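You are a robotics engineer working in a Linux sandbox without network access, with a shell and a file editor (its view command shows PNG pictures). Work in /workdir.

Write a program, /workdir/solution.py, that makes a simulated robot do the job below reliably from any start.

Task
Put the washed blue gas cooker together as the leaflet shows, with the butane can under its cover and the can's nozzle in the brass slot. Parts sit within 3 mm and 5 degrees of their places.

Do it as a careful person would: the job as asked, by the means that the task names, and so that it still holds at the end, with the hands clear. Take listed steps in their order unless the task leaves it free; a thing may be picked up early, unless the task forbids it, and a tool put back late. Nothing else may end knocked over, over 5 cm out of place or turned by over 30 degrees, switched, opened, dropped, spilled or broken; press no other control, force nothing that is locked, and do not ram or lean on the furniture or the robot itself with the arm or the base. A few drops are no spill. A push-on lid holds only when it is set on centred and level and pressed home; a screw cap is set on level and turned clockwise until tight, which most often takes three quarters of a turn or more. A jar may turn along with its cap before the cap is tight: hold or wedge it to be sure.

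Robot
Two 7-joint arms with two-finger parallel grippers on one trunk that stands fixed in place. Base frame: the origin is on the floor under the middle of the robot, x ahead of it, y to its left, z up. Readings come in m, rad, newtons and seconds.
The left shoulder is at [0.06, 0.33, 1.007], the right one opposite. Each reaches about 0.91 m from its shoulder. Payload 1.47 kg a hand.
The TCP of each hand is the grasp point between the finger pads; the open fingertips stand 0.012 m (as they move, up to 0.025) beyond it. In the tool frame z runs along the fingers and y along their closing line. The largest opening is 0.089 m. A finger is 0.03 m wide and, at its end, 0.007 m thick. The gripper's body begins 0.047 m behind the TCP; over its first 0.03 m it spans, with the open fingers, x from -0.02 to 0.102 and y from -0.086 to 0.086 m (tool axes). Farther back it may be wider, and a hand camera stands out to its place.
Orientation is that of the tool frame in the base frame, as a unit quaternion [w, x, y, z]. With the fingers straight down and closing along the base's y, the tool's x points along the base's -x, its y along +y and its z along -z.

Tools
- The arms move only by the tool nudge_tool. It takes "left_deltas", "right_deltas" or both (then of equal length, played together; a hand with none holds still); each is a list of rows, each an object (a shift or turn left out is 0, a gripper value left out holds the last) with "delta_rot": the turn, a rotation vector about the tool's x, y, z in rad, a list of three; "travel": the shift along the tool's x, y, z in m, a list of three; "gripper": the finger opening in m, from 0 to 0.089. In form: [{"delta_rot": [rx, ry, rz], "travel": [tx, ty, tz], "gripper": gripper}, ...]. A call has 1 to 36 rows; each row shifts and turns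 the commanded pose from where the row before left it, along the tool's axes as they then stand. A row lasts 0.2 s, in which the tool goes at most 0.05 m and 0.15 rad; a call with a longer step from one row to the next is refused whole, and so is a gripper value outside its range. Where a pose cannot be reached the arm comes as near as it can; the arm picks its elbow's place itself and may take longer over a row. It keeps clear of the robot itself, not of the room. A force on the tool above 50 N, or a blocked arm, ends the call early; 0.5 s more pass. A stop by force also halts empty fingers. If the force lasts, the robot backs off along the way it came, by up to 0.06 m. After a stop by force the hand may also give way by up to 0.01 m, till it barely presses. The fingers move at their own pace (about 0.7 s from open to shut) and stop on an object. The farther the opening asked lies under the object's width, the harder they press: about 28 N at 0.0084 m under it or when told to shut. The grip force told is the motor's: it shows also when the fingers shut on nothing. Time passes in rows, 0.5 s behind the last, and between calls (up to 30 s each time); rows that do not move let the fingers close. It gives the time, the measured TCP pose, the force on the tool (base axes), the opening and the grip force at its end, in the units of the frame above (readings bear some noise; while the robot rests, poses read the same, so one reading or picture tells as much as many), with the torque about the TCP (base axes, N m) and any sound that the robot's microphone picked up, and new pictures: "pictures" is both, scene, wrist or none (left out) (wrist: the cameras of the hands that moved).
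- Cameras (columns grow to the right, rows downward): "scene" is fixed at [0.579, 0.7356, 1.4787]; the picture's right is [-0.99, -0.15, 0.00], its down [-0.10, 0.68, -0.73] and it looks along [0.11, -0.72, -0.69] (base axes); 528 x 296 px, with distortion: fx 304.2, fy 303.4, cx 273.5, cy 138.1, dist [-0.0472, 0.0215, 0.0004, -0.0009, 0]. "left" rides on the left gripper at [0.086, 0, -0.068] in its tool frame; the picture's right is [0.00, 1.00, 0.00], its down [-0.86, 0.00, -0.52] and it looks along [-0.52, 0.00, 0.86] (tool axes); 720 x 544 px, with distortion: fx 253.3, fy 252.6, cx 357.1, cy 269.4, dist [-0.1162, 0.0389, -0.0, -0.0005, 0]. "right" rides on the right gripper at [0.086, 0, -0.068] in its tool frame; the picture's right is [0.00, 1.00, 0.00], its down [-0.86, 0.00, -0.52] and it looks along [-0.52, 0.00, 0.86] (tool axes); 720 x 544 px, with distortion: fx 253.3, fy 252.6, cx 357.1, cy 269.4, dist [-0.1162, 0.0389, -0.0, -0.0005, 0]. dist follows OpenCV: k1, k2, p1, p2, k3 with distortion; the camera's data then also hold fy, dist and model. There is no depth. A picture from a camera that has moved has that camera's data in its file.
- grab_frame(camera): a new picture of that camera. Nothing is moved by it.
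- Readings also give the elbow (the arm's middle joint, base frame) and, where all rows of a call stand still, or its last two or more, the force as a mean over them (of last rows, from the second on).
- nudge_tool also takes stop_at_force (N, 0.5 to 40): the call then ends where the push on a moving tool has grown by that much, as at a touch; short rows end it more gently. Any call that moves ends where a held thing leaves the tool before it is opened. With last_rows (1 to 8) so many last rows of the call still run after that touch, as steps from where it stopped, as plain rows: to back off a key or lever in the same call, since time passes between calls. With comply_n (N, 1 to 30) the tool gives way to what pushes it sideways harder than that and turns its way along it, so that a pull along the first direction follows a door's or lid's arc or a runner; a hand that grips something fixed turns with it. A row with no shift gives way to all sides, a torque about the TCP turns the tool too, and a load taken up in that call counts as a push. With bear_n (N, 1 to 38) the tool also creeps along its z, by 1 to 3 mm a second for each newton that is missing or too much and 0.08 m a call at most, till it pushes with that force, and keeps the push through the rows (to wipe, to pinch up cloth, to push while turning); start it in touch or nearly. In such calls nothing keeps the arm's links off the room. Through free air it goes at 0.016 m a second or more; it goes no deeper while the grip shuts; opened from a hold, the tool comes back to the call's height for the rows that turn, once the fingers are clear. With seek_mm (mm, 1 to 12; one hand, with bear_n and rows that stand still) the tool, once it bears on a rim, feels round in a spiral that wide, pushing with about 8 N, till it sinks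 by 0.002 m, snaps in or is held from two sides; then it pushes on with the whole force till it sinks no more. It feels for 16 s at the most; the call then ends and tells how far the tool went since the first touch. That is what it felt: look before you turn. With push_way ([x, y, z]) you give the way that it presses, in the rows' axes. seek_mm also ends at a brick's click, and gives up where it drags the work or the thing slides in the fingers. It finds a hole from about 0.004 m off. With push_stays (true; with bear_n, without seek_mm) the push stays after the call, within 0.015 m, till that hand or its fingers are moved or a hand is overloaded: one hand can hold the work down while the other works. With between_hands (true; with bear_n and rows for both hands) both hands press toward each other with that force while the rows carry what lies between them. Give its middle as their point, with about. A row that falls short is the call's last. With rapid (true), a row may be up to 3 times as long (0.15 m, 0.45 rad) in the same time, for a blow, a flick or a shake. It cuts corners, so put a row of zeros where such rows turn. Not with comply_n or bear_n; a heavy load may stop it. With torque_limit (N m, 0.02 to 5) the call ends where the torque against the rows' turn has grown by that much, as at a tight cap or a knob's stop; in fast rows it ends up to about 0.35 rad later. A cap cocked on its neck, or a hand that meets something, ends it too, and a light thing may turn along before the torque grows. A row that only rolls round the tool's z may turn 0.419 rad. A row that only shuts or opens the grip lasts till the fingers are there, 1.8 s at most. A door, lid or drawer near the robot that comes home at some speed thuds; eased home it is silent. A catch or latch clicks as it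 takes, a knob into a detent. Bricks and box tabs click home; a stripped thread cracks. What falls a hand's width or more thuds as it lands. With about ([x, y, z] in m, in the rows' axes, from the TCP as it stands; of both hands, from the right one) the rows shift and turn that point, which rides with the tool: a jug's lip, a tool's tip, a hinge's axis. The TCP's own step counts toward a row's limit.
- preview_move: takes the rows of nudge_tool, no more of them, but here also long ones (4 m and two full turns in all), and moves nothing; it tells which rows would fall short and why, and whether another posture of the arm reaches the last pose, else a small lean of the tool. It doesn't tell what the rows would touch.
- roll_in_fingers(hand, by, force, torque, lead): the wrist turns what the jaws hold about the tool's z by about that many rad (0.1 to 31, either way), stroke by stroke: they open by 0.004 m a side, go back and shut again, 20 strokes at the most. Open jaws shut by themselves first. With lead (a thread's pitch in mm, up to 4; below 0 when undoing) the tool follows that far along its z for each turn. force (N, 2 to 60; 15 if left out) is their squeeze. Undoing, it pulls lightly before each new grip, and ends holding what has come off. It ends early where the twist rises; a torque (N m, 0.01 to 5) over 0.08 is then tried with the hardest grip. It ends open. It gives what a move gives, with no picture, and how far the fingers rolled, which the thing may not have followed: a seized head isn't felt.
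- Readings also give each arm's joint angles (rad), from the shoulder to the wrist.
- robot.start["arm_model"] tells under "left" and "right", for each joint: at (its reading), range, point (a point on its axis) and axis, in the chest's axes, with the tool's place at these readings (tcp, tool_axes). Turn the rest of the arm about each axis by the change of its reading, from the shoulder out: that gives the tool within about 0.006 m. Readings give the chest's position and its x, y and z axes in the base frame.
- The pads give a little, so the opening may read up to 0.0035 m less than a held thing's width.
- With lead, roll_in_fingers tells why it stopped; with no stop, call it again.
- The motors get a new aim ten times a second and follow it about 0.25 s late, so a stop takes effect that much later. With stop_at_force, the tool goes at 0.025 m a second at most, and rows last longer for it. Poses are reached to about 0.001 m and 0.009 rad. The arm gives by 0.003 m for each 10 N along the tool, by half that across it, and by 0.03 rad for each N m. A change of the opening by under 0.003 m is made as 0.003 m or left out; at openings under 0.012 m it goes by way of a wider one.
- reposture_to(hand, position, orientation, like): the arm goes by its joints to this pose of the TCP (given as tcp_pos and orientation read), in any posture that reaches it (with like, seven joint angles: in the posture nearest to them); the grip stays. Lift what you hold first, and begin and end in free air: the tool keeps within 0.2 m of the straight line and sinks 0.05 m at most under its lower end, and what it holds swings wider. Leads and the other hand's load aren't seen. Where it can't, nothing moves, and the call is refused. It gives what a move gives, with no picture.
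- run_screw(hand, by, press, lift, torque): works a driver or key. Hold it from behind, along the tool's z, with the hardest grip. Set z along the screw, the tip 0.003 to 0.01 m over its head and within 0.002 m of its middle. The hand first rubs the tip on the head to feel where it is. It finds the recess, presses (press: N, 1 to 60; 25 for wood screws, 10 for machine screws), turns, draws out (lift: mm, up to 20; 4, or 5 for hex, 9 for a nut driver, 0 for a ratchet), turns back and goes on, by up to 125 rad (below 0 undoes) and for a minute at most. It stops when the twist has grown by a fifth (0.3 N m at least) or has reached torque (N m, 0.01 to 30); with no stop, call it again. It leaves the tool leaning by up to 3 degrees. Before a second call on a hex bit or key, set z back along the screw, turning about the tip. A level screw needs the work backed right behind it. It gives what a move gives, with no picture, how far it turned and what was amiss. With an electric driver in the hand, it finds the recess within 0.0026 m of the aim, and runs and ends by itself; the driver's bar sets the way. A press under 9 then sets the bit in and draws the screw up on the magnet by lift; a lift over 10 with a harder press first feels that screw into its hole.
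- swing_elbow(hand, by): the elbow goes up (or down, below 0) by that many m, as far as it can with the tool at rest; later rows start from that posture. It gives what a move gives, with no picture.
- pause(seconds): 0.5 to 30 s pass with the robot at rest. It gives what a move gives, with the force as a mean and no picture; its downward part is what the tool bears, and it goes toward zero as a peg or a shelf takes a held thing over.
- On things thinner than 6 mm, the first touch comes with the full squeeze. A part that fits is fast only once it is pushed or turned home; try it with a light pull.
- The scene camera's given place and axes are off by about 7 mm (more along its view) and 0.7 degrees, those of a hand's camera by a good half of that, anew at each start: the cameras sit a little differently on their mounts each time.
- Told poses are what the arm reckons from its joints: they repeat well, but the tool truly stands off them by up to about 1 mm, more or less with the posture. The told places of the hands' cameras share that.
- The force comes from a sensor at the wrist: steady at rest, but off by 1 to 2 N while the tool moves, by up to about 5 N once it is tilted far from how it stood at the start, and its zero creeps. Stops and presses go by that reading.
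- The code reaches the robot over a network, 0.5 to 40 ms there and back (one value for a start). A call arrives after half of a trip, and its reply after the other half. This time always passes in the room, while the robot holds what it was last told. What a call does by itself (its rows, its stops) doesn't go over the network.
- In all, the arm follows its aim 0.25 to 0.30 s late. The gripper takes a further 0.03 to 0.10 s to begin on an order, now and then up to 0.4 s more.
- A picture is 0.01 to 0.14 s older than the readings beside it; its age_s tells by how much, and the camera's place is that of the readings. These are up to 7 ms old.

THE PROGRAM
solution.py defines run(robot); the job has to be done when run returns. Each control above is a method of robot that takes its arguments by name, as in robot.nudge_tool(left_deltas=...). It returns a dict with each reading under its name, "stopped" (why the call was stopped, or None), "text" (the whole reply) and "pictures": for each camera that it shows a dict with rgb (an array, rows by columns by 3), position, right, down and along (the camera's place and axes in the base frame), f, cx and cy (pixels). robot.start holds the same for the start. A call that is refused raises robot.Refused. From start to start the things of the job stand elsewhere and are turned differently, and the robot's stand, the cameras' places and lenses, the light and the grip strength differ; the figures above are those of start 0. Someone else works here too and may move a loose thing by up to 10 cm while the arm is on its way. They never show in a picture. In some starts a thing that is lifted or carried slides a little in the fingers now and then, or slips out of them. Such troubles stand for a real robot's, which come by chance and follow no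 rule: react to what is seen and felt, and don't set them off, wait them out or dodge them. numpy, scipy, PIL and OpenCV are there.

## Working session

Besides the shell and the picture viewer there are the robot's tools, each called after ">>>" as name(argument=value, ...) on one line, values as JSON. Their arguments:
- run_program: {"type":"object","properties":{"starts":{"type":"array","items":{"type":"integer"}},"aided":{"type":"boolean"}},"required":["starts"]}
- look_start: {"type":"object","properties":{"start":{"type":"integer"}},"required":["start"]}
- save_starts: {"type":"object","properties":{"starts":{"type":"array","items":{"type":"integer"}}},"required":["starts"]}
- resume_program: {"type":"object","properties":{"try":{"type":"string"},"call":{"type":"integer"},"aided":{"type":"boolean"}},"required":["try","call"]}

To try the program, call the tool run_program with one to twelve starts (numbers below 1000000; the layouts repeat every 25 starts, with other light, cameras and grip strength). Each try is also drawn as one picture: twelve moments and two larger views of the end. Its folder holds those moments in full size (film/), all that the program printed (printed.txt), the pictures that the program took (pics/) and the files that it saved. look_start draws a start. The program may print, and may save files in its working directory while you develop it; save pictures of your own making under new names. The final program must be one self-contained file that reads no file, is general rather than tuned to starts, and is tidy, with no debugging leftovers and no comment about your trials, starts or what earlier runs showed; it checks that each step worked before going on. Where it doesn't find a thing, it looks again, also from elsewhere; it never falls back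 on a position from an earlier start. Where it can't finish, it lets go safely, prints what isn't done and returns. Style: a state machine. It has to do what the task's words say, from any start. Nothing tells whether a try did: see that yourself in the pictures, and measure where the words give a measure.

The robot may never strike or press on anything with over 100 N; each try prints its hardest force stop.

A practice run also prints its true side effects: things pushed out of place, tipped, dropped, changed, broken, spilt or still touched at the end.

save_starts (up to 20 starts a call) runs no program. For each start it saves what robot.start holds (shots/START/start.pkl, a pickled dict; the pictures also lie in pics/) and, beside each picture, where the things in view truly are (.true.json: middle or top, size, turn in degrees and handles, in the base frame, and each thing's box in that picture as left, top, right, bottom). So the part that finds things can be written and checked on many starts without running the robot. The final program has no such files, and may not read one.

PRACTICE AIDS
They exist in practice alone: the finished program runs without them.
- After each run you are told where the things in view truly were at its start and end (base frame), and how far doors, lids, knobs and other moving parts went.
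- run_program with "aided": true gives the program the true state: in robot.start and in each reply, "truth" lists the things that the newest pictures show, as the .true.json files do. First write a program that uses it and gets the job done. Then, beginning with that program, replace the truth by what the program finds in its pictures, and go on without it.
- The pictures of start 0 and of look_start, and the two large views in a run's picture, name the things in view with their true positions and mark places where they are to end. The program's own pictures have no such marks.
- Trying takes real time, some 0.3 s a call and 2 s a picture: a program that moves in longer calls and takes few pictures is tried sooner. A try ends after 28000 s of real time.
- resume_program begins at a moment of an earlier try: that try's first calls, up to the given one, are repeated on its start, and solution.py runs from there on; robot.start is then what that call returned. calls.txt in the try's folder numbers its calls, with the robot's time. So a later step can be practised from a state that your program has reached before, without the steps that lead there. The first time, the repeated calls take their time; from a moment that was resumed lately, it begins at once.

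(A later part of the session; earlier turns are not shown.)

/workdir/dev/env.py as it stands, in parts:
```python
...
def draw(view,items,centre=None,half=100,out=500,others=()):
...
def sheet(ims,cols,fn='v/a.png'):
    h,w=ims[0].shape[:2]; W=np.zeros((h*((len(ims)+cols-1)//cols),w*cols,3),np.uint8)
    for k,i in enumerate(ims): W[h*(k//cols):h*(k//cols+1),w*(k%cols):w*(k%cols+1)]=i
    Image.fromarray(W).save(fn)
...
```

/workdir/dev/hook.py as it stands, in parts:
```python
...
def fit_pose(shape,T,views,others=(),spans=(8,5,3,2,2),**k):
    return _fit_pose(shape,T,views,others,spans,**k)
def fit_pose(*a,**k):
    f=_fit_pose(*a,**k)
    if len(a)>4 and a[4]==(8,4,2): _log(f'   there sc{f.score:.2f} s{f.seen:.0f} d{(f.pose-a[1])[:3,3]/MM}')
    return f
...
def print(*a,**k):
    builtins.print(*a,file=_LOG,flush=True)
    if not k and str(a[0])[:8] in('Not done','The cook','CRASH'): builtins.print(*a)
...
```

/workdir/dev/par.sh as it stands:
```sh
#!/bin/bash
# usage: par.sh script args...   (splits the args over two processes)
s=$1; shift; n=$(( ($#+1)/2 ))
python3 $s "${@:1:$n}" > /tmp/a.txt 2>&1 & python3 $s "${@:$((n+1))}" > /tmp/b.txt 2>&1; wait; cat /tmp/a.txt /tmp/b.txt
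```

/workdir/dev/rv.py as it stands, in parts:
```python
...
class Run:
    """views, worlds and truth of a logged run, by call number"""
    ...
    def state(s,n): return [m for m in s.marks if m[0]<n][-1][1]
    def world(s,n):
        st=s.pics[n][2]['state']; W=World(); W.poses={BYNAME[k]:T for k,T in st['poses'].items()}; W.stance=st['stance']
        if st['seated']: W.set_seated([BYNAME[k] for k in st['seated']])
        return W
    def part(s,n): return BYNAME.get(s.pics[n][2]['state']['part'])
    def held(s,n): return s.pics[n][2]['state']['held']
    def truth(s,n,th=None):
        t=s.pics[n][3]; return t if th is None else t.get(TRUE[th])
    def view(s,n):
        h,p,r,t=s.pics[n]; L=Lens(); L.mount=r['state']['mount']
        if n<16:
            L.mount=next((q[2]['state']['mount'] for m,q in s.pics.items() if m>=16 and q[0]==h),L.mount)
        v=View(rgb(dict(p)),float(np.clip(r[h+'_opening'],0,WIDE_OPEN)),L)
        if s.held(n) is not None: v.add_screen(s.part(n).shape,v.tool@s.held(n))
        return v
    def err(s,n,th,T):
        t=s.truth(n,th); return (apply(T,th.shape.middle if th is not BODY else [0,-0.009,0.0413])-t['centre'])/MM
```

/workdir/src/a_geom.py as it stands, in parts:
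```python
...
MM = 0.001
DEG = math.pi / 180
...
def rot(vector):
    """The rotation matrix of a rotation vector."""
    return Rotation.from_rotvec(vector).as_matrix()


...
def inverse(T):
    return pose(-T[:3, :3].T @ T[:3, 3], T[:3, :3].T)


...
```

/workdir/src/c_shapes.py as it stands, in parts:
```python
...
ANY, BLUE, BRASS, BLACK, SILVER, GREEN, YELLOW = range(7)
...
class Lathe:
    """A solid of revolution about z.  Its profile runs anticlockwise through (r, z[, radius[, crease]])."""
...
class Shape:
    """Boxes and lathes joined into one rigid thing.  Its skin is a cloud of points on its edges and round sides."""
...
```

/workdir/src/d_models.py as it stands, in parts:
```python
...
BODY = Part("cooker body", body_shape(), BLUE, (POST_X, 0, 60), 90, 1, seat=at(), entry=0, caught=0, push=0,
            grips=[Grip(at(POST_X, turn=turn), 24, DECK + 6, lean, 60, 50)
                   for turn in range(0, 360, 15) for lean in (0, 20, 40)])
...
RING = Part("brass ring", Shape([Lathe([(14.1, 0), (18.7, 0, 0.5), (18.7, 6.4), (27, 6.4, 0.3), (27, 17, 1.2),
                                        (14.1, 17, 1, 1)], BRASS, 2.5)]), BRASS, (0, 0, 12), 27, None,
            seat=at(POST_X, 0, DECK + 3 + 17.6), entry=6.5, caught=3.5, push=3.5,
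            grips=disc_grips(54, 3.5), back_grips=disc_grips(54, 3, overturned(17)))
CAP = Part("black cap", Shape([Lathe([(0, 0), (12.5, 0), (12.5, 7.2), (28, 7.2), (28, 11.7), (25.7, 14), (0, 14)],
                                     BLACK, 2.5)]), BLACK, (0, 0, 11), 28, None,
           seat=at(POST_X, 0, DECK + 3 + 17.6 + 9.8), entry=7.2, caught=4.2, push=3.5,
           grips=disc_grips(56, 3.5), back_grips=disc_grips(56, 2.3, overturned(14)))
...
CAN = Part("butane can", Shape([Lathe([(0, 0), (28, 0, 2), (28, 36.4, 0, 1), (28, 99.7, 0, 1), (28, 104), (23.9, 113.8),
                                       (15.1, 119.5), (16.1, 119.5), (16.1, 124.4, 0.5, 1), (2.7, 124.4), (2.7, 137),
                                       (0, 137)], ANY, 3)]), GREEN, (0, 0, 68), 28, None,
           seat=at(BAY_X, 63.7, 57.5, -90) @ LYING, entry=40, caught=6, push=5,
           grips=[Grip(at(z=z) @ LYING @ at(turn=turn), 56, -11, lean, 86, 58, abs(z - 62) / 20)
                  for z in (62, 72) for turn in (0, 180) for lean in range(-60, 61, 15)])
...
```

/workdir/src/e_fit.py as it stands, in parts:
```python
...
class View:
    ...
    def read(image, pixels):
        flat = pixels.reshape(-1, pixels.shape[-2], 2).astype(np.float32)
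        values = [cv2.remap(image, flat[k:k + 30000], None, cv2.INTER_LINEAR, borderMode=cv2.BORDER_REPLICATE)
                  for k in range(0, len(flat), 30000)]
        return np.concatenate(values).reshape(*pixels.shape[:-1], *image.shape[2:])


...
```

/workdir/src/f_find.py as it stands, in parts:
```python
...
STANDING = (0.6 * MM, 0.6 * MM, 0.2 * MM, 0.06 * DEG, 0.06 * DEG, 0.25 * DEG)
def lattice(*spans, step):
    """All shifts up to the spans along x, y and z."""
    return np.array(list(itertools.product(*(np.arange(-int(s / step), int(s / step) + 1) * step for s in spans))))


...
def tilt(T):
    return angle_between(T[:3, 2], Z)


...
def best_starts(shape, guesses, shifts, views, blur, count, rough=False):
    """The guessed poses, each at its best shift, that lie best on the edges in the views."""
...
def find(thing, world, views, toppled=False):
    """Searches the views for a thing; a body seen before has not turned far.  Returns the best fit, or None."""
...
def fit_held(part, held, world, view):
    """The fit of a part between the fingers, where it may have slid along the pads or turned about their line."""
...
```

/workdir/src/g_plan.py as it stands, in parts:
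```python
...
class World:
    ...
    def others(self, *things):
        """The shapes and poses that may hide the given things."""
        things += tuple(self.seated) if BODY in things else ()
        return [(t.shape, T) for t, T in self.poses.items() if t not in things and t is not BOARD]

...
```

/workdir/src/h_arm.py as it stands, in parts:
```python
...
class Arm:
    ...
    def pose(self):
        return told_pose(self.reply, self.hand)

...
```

>>> run_program(starts=[36,37,39,40,41,43,44,45], aided=true)

```text
start 36: the program ran to its end; ended at 474 s after 250 calls; force stops 0; side effects: none; picture: runs/015_start36/film.png
truly, at the start (base frame, m): blue cooker body middle [0.645, -0.056, 0.793], turned -91.0 degrees; round drip pan middle [0.733, 0.178, 0.76], turned -91.0 degrees; black pan support middle [0.721, -0.292, 0.78], turned -91.0 degrees; silver burner cup middle [0.506, 0.207, 0.764], turned 138.0 degrees; brass flame ring middle [0.566, 0.362, 0.76], turned -14.0 degrees; black burner cap middle [0.672, 0.312, 0.759], turned -7.0 degrees; green butane can middle [0.496, -0.268, 0.82], turned 92.0 degrees; blue can cover middle [0.535, -0.403, 0.794], turned 128.0 degrees
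truly, at the end (base frame, m): blue cooker body middle [0.645, -0.056, 0.793], turned -91.0 degrees; round drip pan middle [0.655, -0.014, 0.826], turned -96.0 degrees; black pan support middle [0.656, -0.013, 0.849], turned -91.0 degrees; silver burner cup middle [0.656, -0.014, 0.833], turned -158.0 degrees; brass flame ring middle [0.656, -0.014, 0.847], turned -111.0 degrees; black burner cap middle [0.657, -0.014, 0.857], turned -6.0 degrees; green butane can middle [0.648, -0.145, 0.81], turned -91.0 degrees; blue can cover middle [0.653, -0.144, 0.82], turned 89.0 degrees
The cooker is put together.

start 37: the program ran to its end; ended at 456 s after 250 calls; force stops 0; side effects: none; picture: runs/015_start37/film.png
truly, at the start (base frame, m): blue cooker body middle [0.614, -0.092, 0.793], turned 176.0 degrees; round drip pan middle [0.715, 0.191, 0.76], turned -3.0 degrees; black pan support middle [0.73, -0.295, 0.78], turned -90.0 degrees; silver burner cup middle [0.487, 0.105, 0.759], turned -63.0 degrees; brass flame ring middle [0.539, 0.227, 0.76], turned 87.0 degrees; black burner cap middle [0.562, 0.33, 0.759], turned -145.0 degrees; green butane can middle [0.507, -0.309, 0.82], turned 85.0 degrees; blue can cover middle [0.573, -0.417, 0.794], turned 86.0 degrees
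truly, at the end (base frame, m): blue cooker body middle [0.614, -0.092, 0.793], turned 176.0 degrees; round drip pan middle [0.655, -0.104, 0.826], turned 20.0 degrees; black pan support middle [0.654, -0.104, 0.849], turned -94.0 degrees; silver burner cup middle [0.655, -0.104, 0.833], turned -64.0 degrees; brass flame ring middle [0.656, -0.104, 0.847], turned 94.0 degrees; black burner cap middle [0.656, -0.104, 0.857], turned 74.0 degrees; green butane can middle [0.525, -0.089, 0.81], turned 176.0 degrees; blue can cover middle [0.526, -0.095, 0.82], turned 176.0 degrees
The cooker is put together.

start 39: the program ran to its end; ended at 440 s after 234 calls; force stops 0; side effects: none; picture: runs/015_start39/film.png
truly, at the start (base frame, m): blue cooker body middle [0.651, -0.01, 0.793], turned -90.0 degrees; round drip pan middle [0.735, 0.225, 0.76], turned -90.0 degrees; black pan support middle [0.705, -0.228, 0.78], turned 0.0 degrees; silver burner cup middle [0.479, 0.25, 0.761], turned 158.0 degrees; brass flame ring middle [0.576, 0.321, 0.76], turned -165.0 degrees; black burner cap middle [0.612, 0.439, 0.755], turned -122.0 degrees; green butane can middle [0.539, -0.243, 0.82], turned -140.0 degrees; blue can cover middle [0.569, -0.418, 0.794], turned 157.0 degrees; yellow prep board middle [0.66, -0.01, 0.746], turned -90.0 degrees
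truly, at the end (base frame, m): blue cooker body middle [0.651, -0.01, 0.793], turned -90.0 degrees; round drip pan middle [0.661, 0.032, 0.826], turned -86.0 degrees; black pan support middle [0.66, 0.033, 0.849], turned 90.0 degrees; silver burner cup middle [0.66, 0.032, 0.833], turned 79.0 degrees; brass flame ring middle [0.661, 0.032, 0.847], turned -163.0 degrees; black burner cap middle [0.661, 0.032, 0.857], turned -103.0 degrees; blue can cover middle [0.659, -0.097, 0.82], turned 90.0 degrees
The cooker is put together.

start 40: the program ran to its end; ended at 450 s after 236 calls; force stops 0; side effects: none; picture: runs/015_start40/film.png
truly, at the start (base frame, m): blue cooker body middle [0.554, 0.043, 0.794], turned -14.0 degrees; round drip pan middle [0.675, 0.282, 0.76], turned -89.0 degrees; black pan support middle [0.679, -0.188, 0.78], turned -89.0 degrees; silver burner cup middle [0.452, 0.291, 0.764], turned 159.0 degrees; brass flame ring middle [0.49, 0.467, 0.76], turned -30.0 degrees; black burner cap middle [0.617, 0.408, 0.759], turned 65.0 degrees; green butane can middle [0.462, -0.163, 0.82], turned -105.0 degrees; blue can cover middle [0.619, -0.345, 0.794], turned -67.0 degrees; yellow prep board middle [0.605, 0.045, 0.746], turned -89.0 degrees
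truly, at the end (base frame, m): blue cooker body middle [0.555, 0.044, 0.793], turned -14.0 degrees; round drip pan middle [0.516, 0.064, 0.826], turned -89.0 degrees; black pan support middle [0.517, 0.064, 0.849], turned -104.0 degrees; silver burner cup middle [0.517, 0.064, 0.833], turned 148.0 degrees; brass flame ring middle [0.517, 0.064, 0.847], turned -25.0 degrees; black burner cap middle [0.517, 0.064, 0.857], turned 69.0 degrees; green butane can middle [0.642, 0.027, 0.81], turned 166.0 degrees
The cooker is put together.

start 41: the program ran to its end; ended at 472 s after 240 calls; force stops 0; side effects: none; picture: runs/015_start41/film.png
truly, at the start (base frame, m): blue cooker body middle [0.642, -0.026, 0.793], turned 87.0 degrees; round drip pan middle [0.785, 0.225, 0.76], turned -90.0 degrees; black pan support middle [0.78, -0.245, 0.78], turned -90.0 degrees; silver burner cup middle [0.578, 0.427, 0.764], turned -174.0 degrees; brass flame ring middle [0.597, 0.26, 0.76], turned -21.0 degrees; black burner cap middle [0.705, 0.392, 0.759], turned 102.0 degrees; green butane can middle [0.584, -0.219, 0.82], turned -176.0 degrees; blue can cover middle [0.683, -0.404, 0.794], turned -92.0 degrees
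truly, at the end (base frame, m): blue cooker body middle [0.642, -0.026, 0.793], turned 88.0 degrees; round drip pan middle [0.632, -0.068, 0.826], turned -95.0 degrees; black pan support middle [0.632, -0.069, 0.849], turned -2.0 degrees; silver burner cup middle [0.631, -0.068, 0.833], turned -158.0 degrees; brass flame ring middle [0.631, -0.067, 0.847], turned 55.0 degrees; black burner cap middle [0.631, -0.067, 0.857], turned 100.0 degrees; green butane can middle [0.641, 0.062, 0.81], turned 87.0 degrees; blue can cover middle [0.637, 0.061, 0.82], turned -92.0 degrees
The cooker is put together.

start 43: the program ran to its end; ended at 491 s after 278 calls; force stops 0; side effects: none; picture: runs/015_start43/film.png
truly, at the start (base frame, m): blue cooker body middle [0.643, -0.062, 0.793], turned -90.0 degrees; round drip pan middle [0.728, 0.173, 0.76], turned -90.0 degrees; black pan support middle [0.721, -0.297, 0.78], turned -90.0 degrees; silver burner cup middle [0.497, 0.158, 0.764], turned 167.0 degrees; brass flame ring middle [0.568, 0.208, 0.76], turned -90.0 degrees; black burner cap middle [0.609, 0.288, 0.759], turned 75.0 degrees; green butane can middle [0.558, -0.293, 0.82], turned -4.0 degrees; blue can cover middle [0.578, -0.453, 0.794], turned -75.0 degrees
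truly, at the end (base frame, m): blue cooker body middle [0.643, -0.062, 0.793], turned -90.0 degrees; round drip pan middle [0.652, -0.019, 0.826], turned -92.0 degrees; black pan support middle [0.652, -0.02, 0.849], turned -90.0 degrees; silver burner cup middle [0.653, -0.019, 0.833], turned 163.0 degrees; brass flame ring middle [0.653, -0.019, 0.847], turned -101.0 degrees; black burner cap middle [0.653, -0.019, 0.857], turned 167.0 degrees; green butane can middle [0.647, -0.15, 0.81], turned -90.0 degrees; blue can cover middle [0.651, -0.15, 0.82], turned -90.0 degrees
The cooker is put together.

start 44: the program ran to its end; ended at 526 s after 306 calls; force stops 0; side effects: none; picture: runs/015_start44/film.png
truly, at the start (base frame, m): blue cooker body middle [0.684, 0.098, 0.793], turned -92.0 degrees; round drip pan middle [0.777, 0.329, 0.76], turned -92.0 degrees; black pan support middle [0.753, -0.14, 0.78], turned -92.0 degrees; silver burner cup middle [0.587, 0.29, 0.764], turned 51.0 degrees; brass flame ring middle [0.618, 0.37, 0.76], turned -92.0 degrees; black burner cap middle [0.634, 0.476, 0.759], turned 52.0 degrees; green butane can middle [0.625, -0.098, 0.82], turned -150.0 degrees; blue can cover middle [0.732, -0.303, 0.794], turned -71.0 degrees; yellow prep board middle [0.693, 0.097, 0.746], turned -92.0 degrees
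truly, at the end (base frame, m): blue cooker body middle [0.684, 0.098, 0.793], turned -92.0 degrees; round drip pan middle [0.694, 0.138, 0.826], turned -89.0 degrees; black pan support middle [0.695, 0.14, 0.849], turned -92.0 degrees; silver burner cup middle [0.695, 0.139, 0.833], turned 52.0 degrees; brass flame ring middle [0.695, 0.139, 0.847], turned -90.0 degrees; black burner cap middle [0.695, 0.139, 0.857], turned 45.0 degrees; blue can cover middle [0.689, 0.009, 0.82], turned -92.0 degrees
The cooker is put together.

start 45: the program ran to its end; ended at 787 s after 389 calls; force stops 0; side effects: none; picture: runs/015_start45/film.png
truly, at the start (base frame, m): blue cooker body middle [0.602, -0.011, 0.793], turned -90.0 degrees; round drip pan middle [0.672, 0.233, 0.76], turned 120.0 degrees; black pan support middle [0.681, -0.246, 0.78], turned -90.0 degrees; silver burner cup middle [0.511, 0.177, 0.764], turned 1.0 degrees; brass flame ring middle [0.511, 0.269, 0.76], turned 16.0 degrees; black burner cap middle [0.543, 0.445, 0.75], turned -12.0 degrees; green butane can middle [0.497, -0.248, 0.82], turned -26.0 degrees; blue can cover middle [0.634, -0.371, 0.794], turned 92.0 degrees; yellow prep board middle [0.611, -0.011, 0.746], turned -90.0 degrees
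truly, at the end (base frame, m): blue cooker body middle [0.602, -0.011, 0.793], turned -90.0 degrees; round drip pan middle [0.611, 0.031, 0.826], turned 118.0 degrees; black pan support middle [0.611, 0.032, 0.849], turned 180.0 degrees; silver burner cup middle [0.611, 0.032, 0.833], turned -5.0 degrees; brass flame ring middle [0.611, 0.032, 0.847], turned 21.0 degrees; black burner cap middle [0.611, 0.032, 0.857], turned -81.0 degrees; blue can cover middle [0.611, -0.098, 0.82], turned 90.0 degrees
The cooker is put together.
```

```bash
cd /workdir; python dev/brief.py runs/015_*
```

```text
== runs/015_start36
  #18 GRASP drip pan: #22 touch z793.0 F[ 0.4 -0.1  0.4] open25.6
  #18 GRASP drip pan: refind drip pan m0.61 s198 moved[-93.3 -16.3  -0. ] err[-0.4 -1.9  0. ] yaw0.0 tilt0.0/0
#27 APPROACH drip pan left cost0.2 lean0 spot=False
  #73 insert silver cup left ['861.2', '851.4']    at[-0.2  0.3  1.1] F[ 0.  -0.2  0.4]
  #97 CARRY brass ri: held m0.37 s113 change[-0.5  0.3 -0. ][ 0.6 -0.1  0.2] err[-1.  -2.2 -2.2] yaw0.0 tilt0.6/2
  #110 INSPE brass ri: seating brass ring e0.51 m0.38 s117 off[-0.1  1.4  0. ] err[-0.  -2.2  0.5] yaw0.0 tilt0.0/0
#124 APPROACH black cap left cost0.5 lean15 spot=False
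  #141 insert black cap left ['882.0', '878.2']    at[-0.1 -0.1  1.9] F[-0.2 -0.2  0.3]
== runs/015_start37
  #87 ALIGN brass ri: held m0.44 s112 change[ 0.3  0.  -0.3][ 0.1 -0.5  0. ] err[-1.6 -3.4 -1.6] yaw0.0 tilt0.7/5
  #89 insert brass ring right ['872.9', '871.7', '872.0']    at[-1.  -1.2  2.9] F[-0.2 -0.3  0. ]
  #131 INSPE black ca: seating black cap e0.87 m0.74 s72 off[ 0.6 -0.3 -2.3] err[-1.4  1.4 -3.6] yaw0.0 tilt2.6/0
  #214 insert can cover right ['913.9', '913.9', '913.8', '912.8', '913.6', '914.0', '873.7']    at[ 1.3 -0.   2. ] F[-0.4 -0.8  1.1]
  #241 REVIE can cove: seating black cap e1.04 m0.66 s143 off[-1.2 -0.6  2.6] err[-0.  -0.1  1.1] yaw0.0 tilt2.4/0
== runs/015_start39
  #0 SURVE: find silver cup () m0.59 s444 at[482.9 251.8 757.6] err[-6.9  1.7  1.7] yaw0.0 tilt64.9/59
  #43 APPRO silver c: refind silver cup m0.64 s154 moved[ 8.  -1.4 -2. ] err[1.1 0.7 0.5] yaw0.0 tilt61.5/59
#49 APPROACH silver cup right cost0.2 lean46 spot=False
  #114 LIFT black ca: held m0.59 s66 change[-1.6  0.1  1.1][-0.8 -2.7 -0. ] err[ 0.8  1.8 -3.8] yaw0.0 tilt29.1/32
  #129 INSPE black ca: seating black cap e0.86 m0.72 s72 off[-1.3  0.3  0.2] err[-0.2  1.7 -1.5] yaw0.0 tilt3.4/0
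  #206 insert can cover right ['918.8', '917.4', '918.9', '875.7']    at[-2.9  0.6  3. ] F[ 0.6  0.3 -2.4]
== runs/015_start40
  #43 APPRO silver c: refind silver cup m0.80 s154 moved[ 69.8 -52.6   0. ] err[-2.   0.7  0.1] yaw0.0 tilt0.0/0
#46 APPROACH silver cup left cost0.1 lean0 spot=False
  #56 LIFT silver c: held m0.72 s156 change[-0.7 -0.1 15.1][-0.5 -0.9 -0. ] err[-1.8 -0.4 -0.5] yaw0.0 tilt1.0/0
  #90 insert brass ring left ['865.6', '863.0']    at[ 1.6 -0.9 -0.1] F[ 0.2 -0.1 -0.3]
  #209 insert can cover right ['921.1', '921.3', '921.2', '877.3']    at[ 1.3  0.1 -1.1] F[0.  0.1 0.4]
== runs/015_start41
  #31 ALIGN drip pan: find cooker body () None
  #81 CARRY brass ri: held m0.41 s104 change[ 1.2  0.1 -1.5][ 0.   0.5 -0. ] err[-0.9 -0.  -0.8] yaw0.0 tilt0.6/1
  #94 INSPE brass ri: seating brass ring e1.47 m0.56 s78 off[-2.8  0.8 -2.9] err[-1.8 -2.5 -3.6] yaw0.0 tilt2.1/0
  #123 insert black cap left ['876.6', '876.3', '876.1']    at[-0.7  0.5  2.4] F[ 0.4 -0.8 -0.1]
  #231 REVIE can cove: seating black cap e0.87 m0.73 s140 off[1.3 0.8 1.9] err[-0.8 -0.5 -0.9] yaw0.0 tilt0.4/0
== runs/015_start43
  #28 CARRY drip pan: find cooker body () m0.39 s96 at[651.1 -61.1 752.1] err[-0.9  1.   0.4] yaw-0.6 tilt0.0/0
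  #85 CARRY brass ri: held m0.41 s114 change[-1.3 -0.1  1.1][-0.1 -1.5 -0. ] err[-1.4 -1.9 -1.1] yaw0.0 tilt1.5/1
  #89 ALIGN brass ri: held m0.52 s110 change[-2.9 -0.1  0.7][-0.  10.2 -0. ] err[-4.1 -4.3 -2.8] yaw0.0 tilt10.2/2
  #91 CARRY brass ri: held m0.44 s110 change[ 0.2 -0.  -0.1][ 0.  -0.1  0. ] err[-4.  -4.6 -1.8] yaw0.0 tilt0.3/8
  #95 ALIGN brass ri: held m0.42 s110 change[-0.1 -0.1  0.2][0.3 0.1 0. ] err[-3.8 -4.5 -1.7] yaw0.0 tilt0.4/8
  #97 insert brass ring right ['872.3', '872.1', '872.2']    at[-0.7 -0.3  2.9] F[ 0.1 -0.6  0.4]
  #111 INSPE brass ri: seating brass ring e2.34 m0.40 s74 off[ 3.4 -3.7 -4.3] err[-3.1 -3.6 -3.3] yaw0.0 tilt2.4/0
  #227 insert can cover right ['920.2', '920.1', '920.0', '920.6', '919.1', '918.5', '918.9', '918.7', '917.4']    at[-0.6 -2.  71.4] F[ 0.1 -0.6 -1.5]
  #257 insert can cover right ['916.8', '873.5']    at[-1.3 -0.4  1.4] F[ 0.2 -0.6 -0.1]
  #269 REVIE can cove: seating black cap e0.87 m0.82 s141 off[-0.7  0.7  2.2] err[-0.2 -0.1  0.9] yaw0.0 tilt1.7/0
== runs/015_start44
  #27 CARRY drip pan: find cooker body () m0.61 s70 at[693.1  90.5 751.8] err[ 0.1 -7.1  0.1] yaw-0.4 tilt0.0/0
  #27 CARRY drip pan: refind cooker body m0.61 s70 moved[ 0.  -5.9  0. ] err[ 0.1 -7.1  0.1] yaw-0.4 tilt0.0/0
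  #31 ALIGN drip pan: find cooker body () m0.56 s88 at[693.1  91.1 751.8] err[ 0.1 -6.5  0.1] yaw-0.4 tilt0.0/0
  #31 ALIGN drip pan: refind cooker body m0.54 s90 moved[ 0.   0.6 -0.1] err[ 0.2 -6.6  0. ] yaw-0.4 tilt0.0/0
  #33 insert drip pan left ['862.1', '862.7', '862.2', '862.8', '862.5', '862.7', '862.5', '861.7', '860.9']    at[-1.6  1.5 27.4] F[ 0.2  0.2 -1.3]
  #61 ALIGN drip pan: find cooker body () m0.55 s86 at[693.1  91.4 751.8] err[ 0.1 -6.2  0.1] yaw-0.4 tilt0.0/0
  #61 ALIGN drip pan: refind cooker body m0.54 s88 moved[-0.   0.3 -0. ] err[ 0.2 -6.3  0. ] yaw-0.4 tilt0.0/0
  #63 insert drip pan left ['863.1', '862.5', '862.4', '862.5', '862.8', '862.4', '862.7', '861.9', '862.4']    at[ 0.1 -2.3 26.7] F[ 0.2  0.2 -1.2]
  #91 ALIGN drip pan: find cooker body () m0.55 s92 at[693.4  91.1 751.8] err[ 0.4 -6.5  0.1] yaw-0.3 tilt0.0/0
  #91 ALIGN drip pan: refind cooker body m0.54 s92 moved[ 0.3 -0.3  0. ] err[ 0.4 -6.5  0. ] yaw-0.4 tilt0.0/0
  #93 insert drip pan left ['862.7', '862.9', '862.3', '862.9', '861.5', '860.4', '860.7', '846.3']    at[-1.3  4.9  0.7] F[0.4 1.  0.2]
  #122 INSPE drip pan: refind cooker body m0.66 s244 moved[0.2 5.2 0.1] err[ 0.7 -1.4  0.1] yaw-0.3 tilt0.0/0
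  #169 insert brass ring left ['869.0', '869.2', '867.1']    at[-1.2  0.7  2.4] F[-0.7  1.2 -0.5]
  #209 INSPE black ca: seating black cap e0.86 m0.73 s72 off[ 0.7 -1.3 -0.1] err[-1.  -0.9 -1.9] yaw0.0 tilt3.5/0
  #294 REVIE can cove: seating black cap e0.97 m0.71 s139 off[0.4 0.4 2.1] err[ 0.9 -0.4 -0.5] yaw0.0 tilt3.9/0
== runs/015_start45
  #0 SURVE: find black cap () m0.47 s217 at[545.  436.6 749.3] err[ 2.  -7.   6.2] yaw0.0 tilt11.4/12
  #33 insert drip pan left ['858.4', '846.9']    at[0.3 0.5 0.7] F[-0.3  0.2  0.5]
  #93 ALIGN brass ri: held m0.40 s110 change[-0.   0.  -0.1][ 0.2 -0.4  0. ] err[-0.7 -1.6 -1.1] yaw0.0 tilt0.5/1
  #104 APPRO black ca: refind black cap m0.59 s72 moved[-2.7  7.3 -4.5] err[-0.6  0.4  1.7] yaw0.0 tilt12.7/12
#107 APPROACH black cap left cost0.5 lean14 spot=False
  #119 CARRY black ca: #121 SLIP z878.9 F[-0.6  0.   0.1] open0.0
  #119 CARRY black ca: Setback in CARRY: the part has left the hand.
#127 SEARCH
  #127 SEARC black ca: seating black cap einf m0.15 s50 off[1.5 0.8 0. ] err[  60.2 -161.6   96.2] yaw0.0 tilt0.1/180
  #127 SEARC black ca: find black cap (True,) m0.78 s281 at[552.2 191.6 765.8] err[ 0.2  0.6 -0.2] yaw0.0 tilt180.0/180
#137 APPROACH black cap left cost0.0 lean0 spot=False
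#149 HAND_OVER
  #149 HAND_ black ca: #151 SLIP z828.7 F[-0.1  0.  -0.1] open0.0
  #149 HAND_ black ca: Setback in HAND_OVER: the part has left the hand.
#157 SEARCH
  #157 SEARC black ca: seating black cap einf m0.13 s86 off[ 0.1 -0.6 -0. ] err[  60.8 -161.2   96.2] yaw0.0 tilt0.1/180
  #157 SEARC black ca: find black cap (True,) m0.81 s279 at[549.8 192.5 765.8] err[-0.2  0.5 -0.2] yaw0.0 tilt180.0/180
#166 APPROACH black cap left cost0.0 lean0 spot=False
#178 HAND_OVER
  #225 CARRY pan supp: #228 SLIP z940.6 F[-0.3  0.1 -0.3] open0.0
  #225 CARRY pan supp: Setback in CARRY: the part has left the hand.
#234 SEARCH
  #234 SEARC pan supp: seating pan support einf m0.17 s367 off[ 2.5 -1.4  0. ] err[-56.1 247.6  69.6] yaw-16.8 tilt0.1/0
  #234 SEARC pan supp: find pan support (True,) m0.84 s987 at[ 666.1 -218.6  751.8] err[0.1 0.4 0.3] yaw-0.4 tilt0.0/0
#243 APPROACH pan support right cost0.0 lean0 spot=False
  #292 ALIGN butane c: held m0.60 s88 change[-1.2  0.2 -1. ][-0.6 -3.8  0.9] err[-1.6 -1.   6.7] yaw0.0 tilt86.1/91
  #294 insert butane can left ['851.7', '851.7', '851.9', '852.0', '850.8', '848.8', '847.9', '847.1', '847.3']    at[ 0.7 -1.2 49.3] F[-0.3 -0.3 -1.5]
  #322 ALIGN butane c: held m0.61 s118 change[ 7.3 -0.4 -8.6][ 0.5 17.4 -1.1] err[ 0.9 -0.7  2.9] yaw0.0 tilt107.0/106
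  #339 INSPE butane c: seating butane can e1.93 m0.78 s165 off[-0.6  1.   5.3] err[ 1.9 -0.9  4.8] yaw0.0 tilt92.1/90
  #376 REVIE can cove: seating black cap e0.96 m0.69 s140 off[-1.4 -0.8  2.2] err[-0.2  0.3  0.9] yaw0.0 tilt3.4/0
```

```bash
cd /workdir; cat > dev/t1.py <<'E'
exec(open('dev/rv.py').read())
ims=[]
R=Run('runs/015_start44'); n=31; v=R.view(n); W=R.world(n)
f=fit_pose(BODY.shape,W.poses[BODY],[v],W.others(BODY),(5,3,2,2),STANDING); print(f.score,f.seen,R.err(n,BODY,f.pose))
g=find(BODY,W,[v]); print(g.score,g.seen,R.err(n,BODY,g.pose))
for T in (f.pose,g.pose): ims.append(draw(v,[(BODY.shape,T)],centre=np.array([360,250]),half=280,out=560))
R=Run('runs/015_start45'); 
for n in (292,294):
    v=R.view(n); W=R.world(n); v.screens.pop(CAN.shape); f=fit_held(CAN,R.held(n),W,v); print(f.score,f.seen,R.err(n,CAN,f.pose),R.truth(n,CAN))
ims.append(draw(v,[(CAN.shape,f.pose)],centre=np.array([360,250]),half=280,out=560))
R=Run('runs/015_start43'); 
for n in (89,91):
    v=R.view(n); W=R.world(n); v.screens.pop(RING.shape); f=fit_held(RING,R.held(n),W,v); print(f.score,f.seen,R.err(n,RING,f.pose))
    ims.append(draw(v,[(RING.shape,f.pose)],out=560))
R=Run('runs/015_start36'); 
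for n in [n for n in R.pics if R.part(n) is RING and R.held(n) is not None][1:2]:
    v=R.view(n); W=R.world(n); v.screens.pop(RING.shape); f=fit_held(RING,R.held(n),W,v); print(f.score,f.seen,R.err(n,RING,f.pose))
    ims.append(draw(v,[(RING.shape,f.pose)],out=560))
sheet(ims,3)
E
python dev/t1.py
```

```text
0.5057264137757967 73.0 [ 0.502 -0.96   0.038]
0.8225027274581537 70.0 [ 0.136 -7.14   0.089]
0.7820376509130375 94.5 [-0.335 -1.2    1.565] {'name': 'green butane can', 'centre': [0.606, -0.098, 0.888], 'size': [0.056, 0.056, 0.137], 'yaw': 88.0, 'tilt': 91, 'foot_top_z': [0.847, 0.929]}
0.8010661330956612 86.5 [-1.536 -0.917  6.622] {'name': 'green butane can', 'centre': [0.607, -0.099, 0.857], 'size': [0.056, 0.056, 0.137], 'yaw': 88.0, 'tilt': 91, 'foot_top_z': [0.817, 0.898]}
0.5201197469894007 113.0 [-1.356 -1.693 -0.825]
0.6369636664635384 110.0 [-4.093 -4.312 -2.775]
0.482193516033254 112.0 [-0.851 -2.271 -1.98 ]
```

View /workdir/v/a.png

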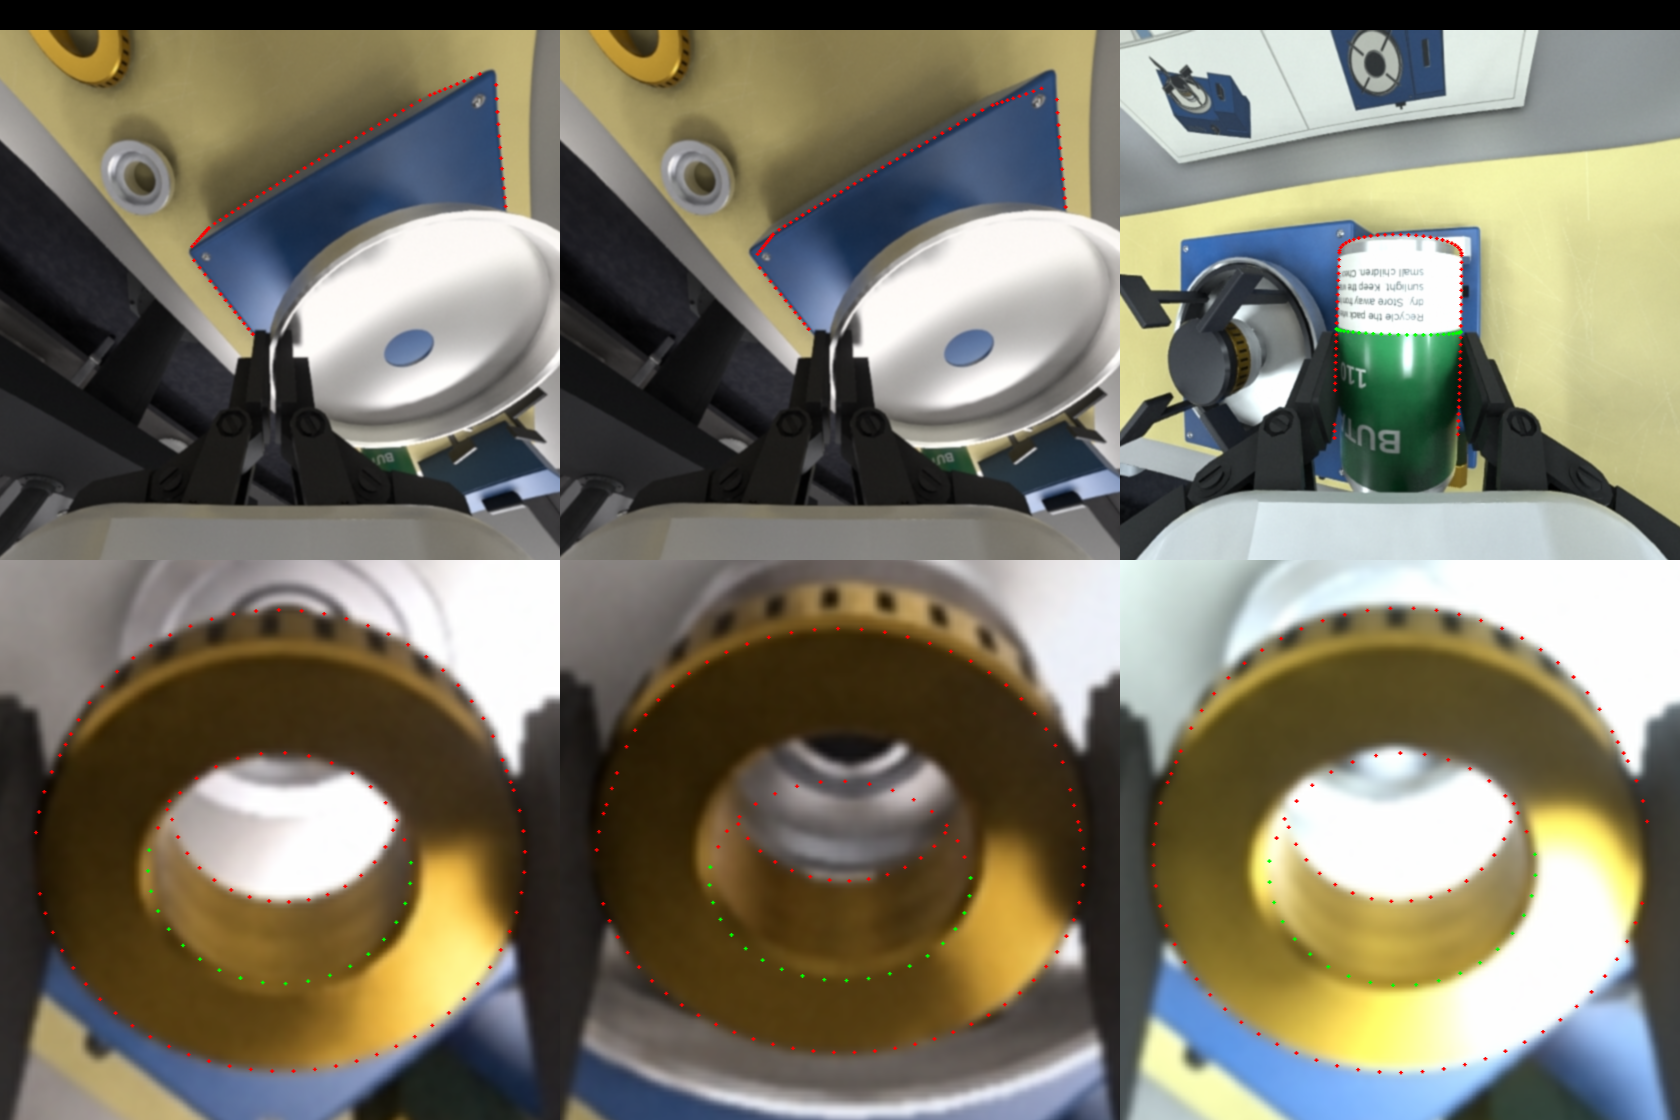

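```bash
cd /workdir; cat > dev/h2.py <<'E'
# replays the held-part fits of logged runs
exec(open('dev/rv.py').read())
if os.environ.get('VAR'): exec(open(os.environ['VAR']).read())
only=os.environ.get('ONLY')
for d in sys.argv[1:]:
    R=Run(d); held=None
    for n in R.pics:
        P=R.part(n)
        if R.held(n) is None: held=None; continue
        if only and P.name.split()[-1] not in only: continue
        if held is None or R.state(n)=='HAND_OVER': held=R.held(n)
        v=R.view(n); v.screens.pop(P.shape,None); t=R.truth(n,P)
        if R.pics[n][2][R.pics[n][0]+'_opening']<0.0015 or R.pics[n][2][R.pics[n][0]+'_gripper_force']<10: continue
        f=fit_held(P,held,R.world(n),v)
        if f.merit>0.25: held=inverse(v.tool)@f.pose
        T=v.tool@held; e=v.tool[:3,:3].T@R.err(n,P,T); te=tilt(T)/DEG-t['tilt']
        print(P.name.split()[-1],d[5:],n,R.state(n),*np.round([*e,te,f.merit],2),flush=True)
E
cat > dev/hs.py <<'E'
import sys,numpy as np
rows=[l.split() for l in sys.stdin if len(l.split())==9]
for p in ('pan','cup','ring','cap','support','can','cover'):
    r=[x for x in rows if x[0]==p]
    if not r: continue
    a=np.array([x[4:] for x in r],float)
    print(f'{p:8s}{len(a):4d} mean',a[:,:4].mean(0).round(2),'sd',a[:,:4].std(0).round(2),'max',np.abs(a[:,:4]).max(0).round(1),'merit',np.percentile(a[:,4],[0,10,50]).round(2))
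    for x,b in zip(r,a):
        if np.abs(b[:3]).max()>3.8 or abs(b[3])>5: print('      ',*x)
E
time dev/par.sh dev/h2.py runs/013_* runs/014_start{35,38,42} runs/015_* | python dev/hs.py
```

```text
pan       53 mean [-0.17  0.18  0.16 -0.16] sd [0.73 1.06 0.62 0.46] max [1.9 1.8 2.  1.3] merit [0.5  0.56 0.66]
cup       51 mean [-0.78 -0.19  0.15  0.24] sd [0.98 0.8  0.72 0.91] max [2.9 1.9 2.  2.3] merit [0.58 0.61 0.68]
ring      54 mean [-1.77  0.12  1.32 -0.12] sd [1.56 0.82 0.73 2.28] max [6.5 2.4 2.6 8.2] merit [0.39 0.43 0.5 ]
       ring 015_start37 89 ALIGN -4.79 0.56 1.28 -4.88 0.43
       ring 015_start43 91 ALIGN -6.49 0.2 0.91 8.15 0.52
       ring 015_start43 95 CARRY -6.25 0.46 1.11 -7.75 0.43
       ring 015_start43 97 ALIGN -6.03 0.53 0.94 -7.53 0.43
cap       59 mean [-1.17  0.05  0.58 -0.04] sd [1.9  0.98 0.81 1.88] max [8.4 2.  3.  5.3] merit [0.46 0.59 0.68]
       cap 013_start34 114 LIFT -7.98 0.54 2.19 4.61 0.64
       cap 013_start34 117 CARRY -8.28 0.24 2.85 5.17 0.64
       cap 013_start34 119 ALIGN -8.35 0.95 3.02 5.28 0.67
support   56 mean [-0.22  0.05 -0.45  0.26] sd [0.51 0.46 0.72 0.19] max [1.5 1.  2.1 0.8] merit [0.65 0.68 0.74]
can       64 mean [-0.36  0.22 -0.48  0.08] sd [0.88 0.69 0.96 0.73] max [2.4 1.6 6.6 4.9] merit [0.53 0.59 0.66]
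       can 015_start45 294 ALIGN 2.13 -0.78 -6.55 -4.93 0.59
cover     53 mean [-0.44  0.15 -0.42 -0.03] sd [0.67 0.47 0.81 0.85] max [1.7 1.2 2.4 2. ] merit [0.56 0.58 0.66]
real	0m39.299s
user	1m12.569s
sys	0m0.748s
```

```bash
cd /workdir; cat > dev/t1.py <<'E'
exec(open('dev/rv.py').read())
ims=[]
for d,P,k in (('013_start34',CAP,0),('013_start33',CAP,0),('015_start44',CAP,1),('015_start40',CAP,1),('013_start33',RING,0),('015_start44',RING,1),('015_start40',RING,2),('015_start37',RING,1)):
    R=Run('runs/'+d); n=[n for n in R.pics if R.part(n) is P and R.held(n) is not None][k]
    v=R.view(n); W=R.world(n); v.screens.pop(P.shape); f=fit_held(P,R.held(n),W,v); print(d,n,round(f.score,2),v.tool[:3,:3].T@R.err(n,P,f.pose),R.truth(n,P)['tilt'],tilt(f.pose)/DEG,R.pics[n][2][R.pics[n][0]+'_opening'])
    v.image=255*(v.image/255)**0.6
    ims.append(draw(v,[(P.shape,f.pose)],out=460))
sheet(ims,4)
E
python dev/t1.py
```

```text
013_start34 114 0.87 [-7.981  0.538  2.187] 1 5.609956881011925 0.0559
013_start33 114 0.8 [-1.46   0.587 -0.23 ] 1 0.8503780431449424 0.0561
015_start44 199 0.96 [0.533 0.093 0.476] 1 0.9303628970501466 0.0555
015_start40 117 0.89 [-0.68  -1.471  0.169] 3 1.9735343012784934 0.0555
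013_start33 85 0.89 [-0.62   0.75   0.179] 0 1.341153143833179 0.054
015_start44 167 0.58 [-1.71  -0.258  2.612] 1 1.7065687062022727 0.0537
015_start40 90 0.63 [-0.422 -1.714  1.216] 2 2.6391689355421355 0.0537
015_start37 87 0.55 [-5.79 -0.08  1.67] 1 9.382735624311623 0.0536
```

View /workdir/v/a.png

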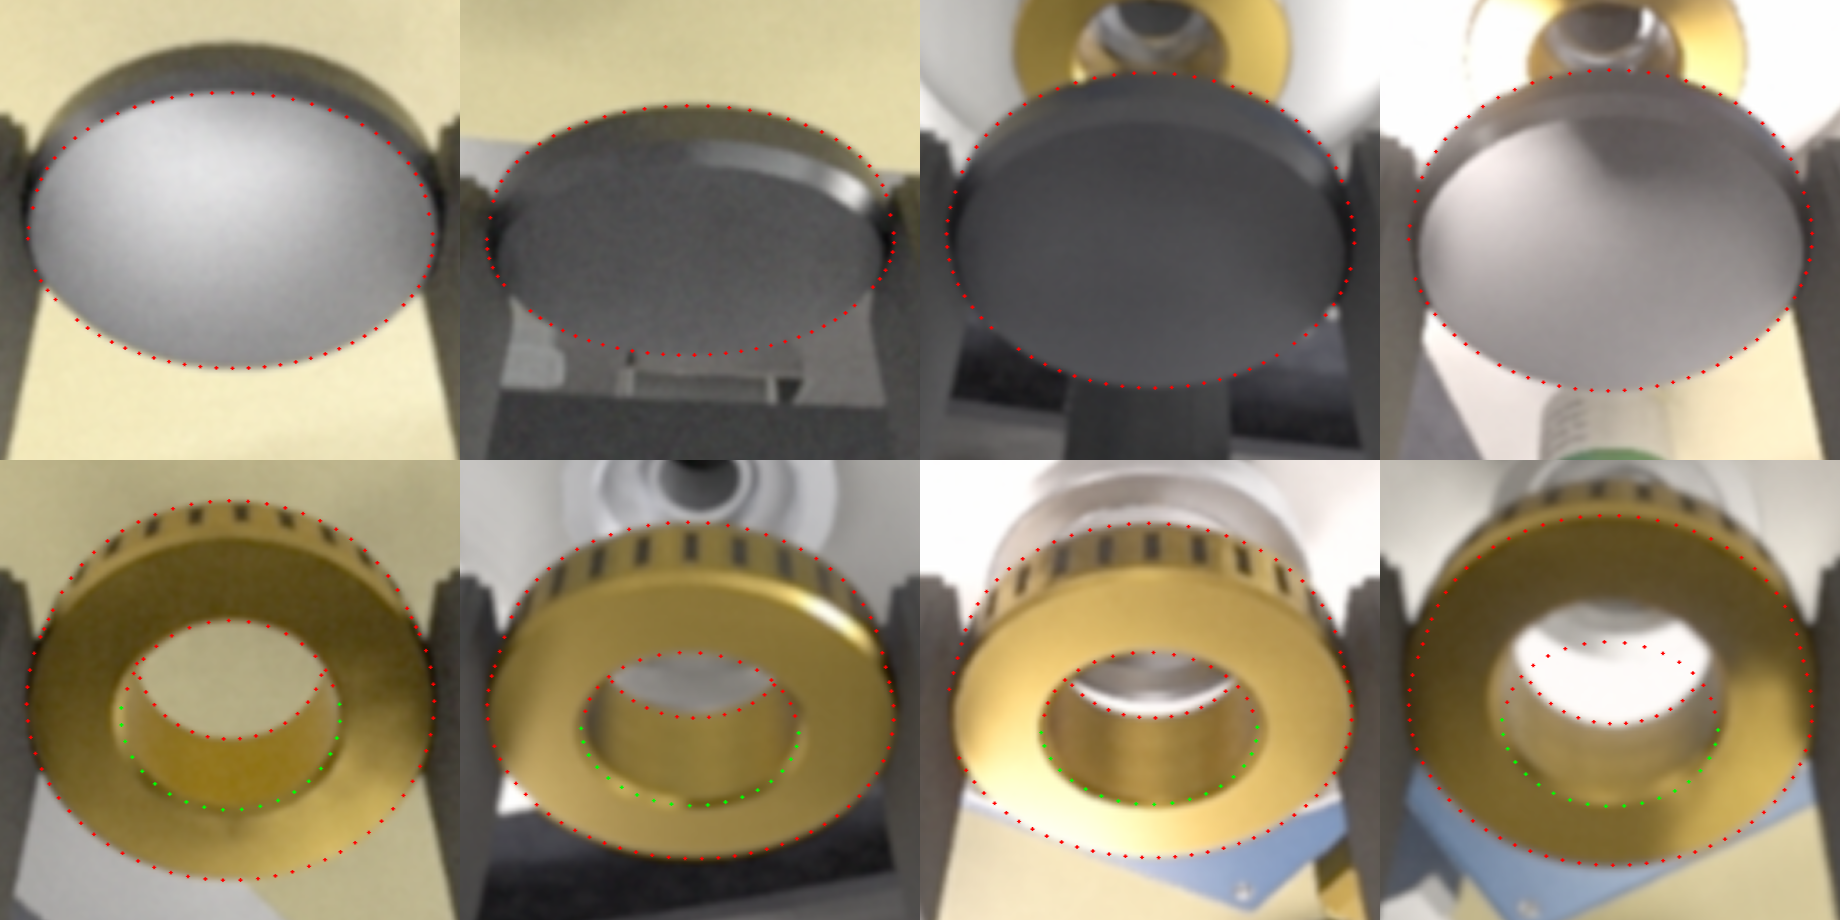

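```bash
cd /workdir; cat > dev/var1.py <<'E'
RING.shape=Shape([Lathe([(14.1, 0), (18.7, 0, 0.5), (18.7, 6.4), (27, 6.4, 0.3), (27, 15.7), (25.7,17,0,1), (15.3,17,0,1),(14.1, 15.8)], BRASS, 2.5)])
CAP.shape=Shape([Lathe([(0, 0), (12.5, 0), (12.5, 7.2), (28, 7.2), (28, 11.7), (25.7, 14,0,1), (0, 14)], BLACK, 2.5)])
E
cat > dev/var2.py <<'E'
exec(open('dev/var1.py').read())
def fit_held(part, held, world, view):
    axes, T, others = view.tool[:3, :3], view.tool @ held, world.others(part)
    slack = (5 * MM, 0.2 * MM, 5 * MM, 1 * DEG, 5 * DEG, 1 * DEG)
    best = same = fit_pose(part.shape, T, [view], others, (5,3,2,2), (0.4*MM,0.2*MM,0.4*MM,0.5*DEG,0.7*DEG,0.5*DEG), axes)
    starts=[T]
    if same.merit < 0.65:
        guesses = [view.tool @ pose(rotation=rot(Y * a * DEG)) @ held for a in range(-45, 46, 5)]
        shifts = lattice(35 * MM, 0, 35 * MM, step=2.5 * MM) @ axes.T
        starts+=[s for _, s in best_starts(part.shape, guesses, shifts, [view], 2, 4)]
    for start in starts:
        other = fit_pose(part.shape, start, [view], others, slack=slack, axes=axes)
        if other.merit > max(best.merit, same.merit + 0.08): best=other
    return best
E
RUNS="runs/013_* runs/014_start35 runs/014_start38 runs/014_start42 runs/015_*"
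ONLY="ring cap" VAR=dev/var1.py dev/par.sh dev/h2.py $RUNS | python dev/hs.py;  VAR=dev/var2.py dev/par.sh dev/h2.py $RUNS | python dev/hs.py
```

```text
ring      54 mean [-0.16  0.14 -0.13  0.04] sd [1.04 0.8  0.68 0.57] max [3.  2.5 1.5 1.2] merit [0.42 0.49 0.58]
cap       59 mean [-0.42  0.05  0.16 -0.15] sd [1.02 0.99 0.51 1.  ] max [2.7 2.  1.5 4.1] merit [0.51 0.61 0.67]
pan       53 mean [-0.17  0.16  0.11 -0.17] sd [0.73 1.07 0.62 0.45] max [1.9 1.8 2.  1.2] merit [0.5  0.56 0.66]
cup       51 mean [-0.88 -0.18  0.24  0.12] sd [1.02 0.8  0.87 1.05] max [2.8 1.9 2.5 2.4] merit [0.56 0.6  0.68]
ring      54 mean [-0.7   0.13  0.4  -0.03] sd [1.15 0.81 0.94 0.78] max [2.8 2.5 2.1 1.9] merit [0.42 0.47 0.56]
cap       59 mean [-0.59  0.05  0.31 -0.38] sd [1.01 0.99 0.59 1.17] max [2.7 2.  1.9 3.8] merit [0.52 0.6  0.67]
support   56 mean [-0.21  0.05 -0.45  0.24] sd [0.52 0.45 0.72 0.18] max [1.6 1.  2.1 0.8] merit [0.66 0.68 0.75]
can       64 mean [-0.42  0.24 -0.42  0.06] sd [0.83 0.69 0.82 0.58] max [2.  1.6 4.8 2.8] merit [0.52 0.57 0.65]
       can 015_start45 324 ALIGN 1.76 -0.61 -4.84 -2.85 0.54
cover     53 mean [-0.58  0.15 -0.32  0.09] sd [0.76 0.47 0.75 1.06] max [2.3 1.2 1.9 3.2] merit [0.56 0.57 0.65]
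```

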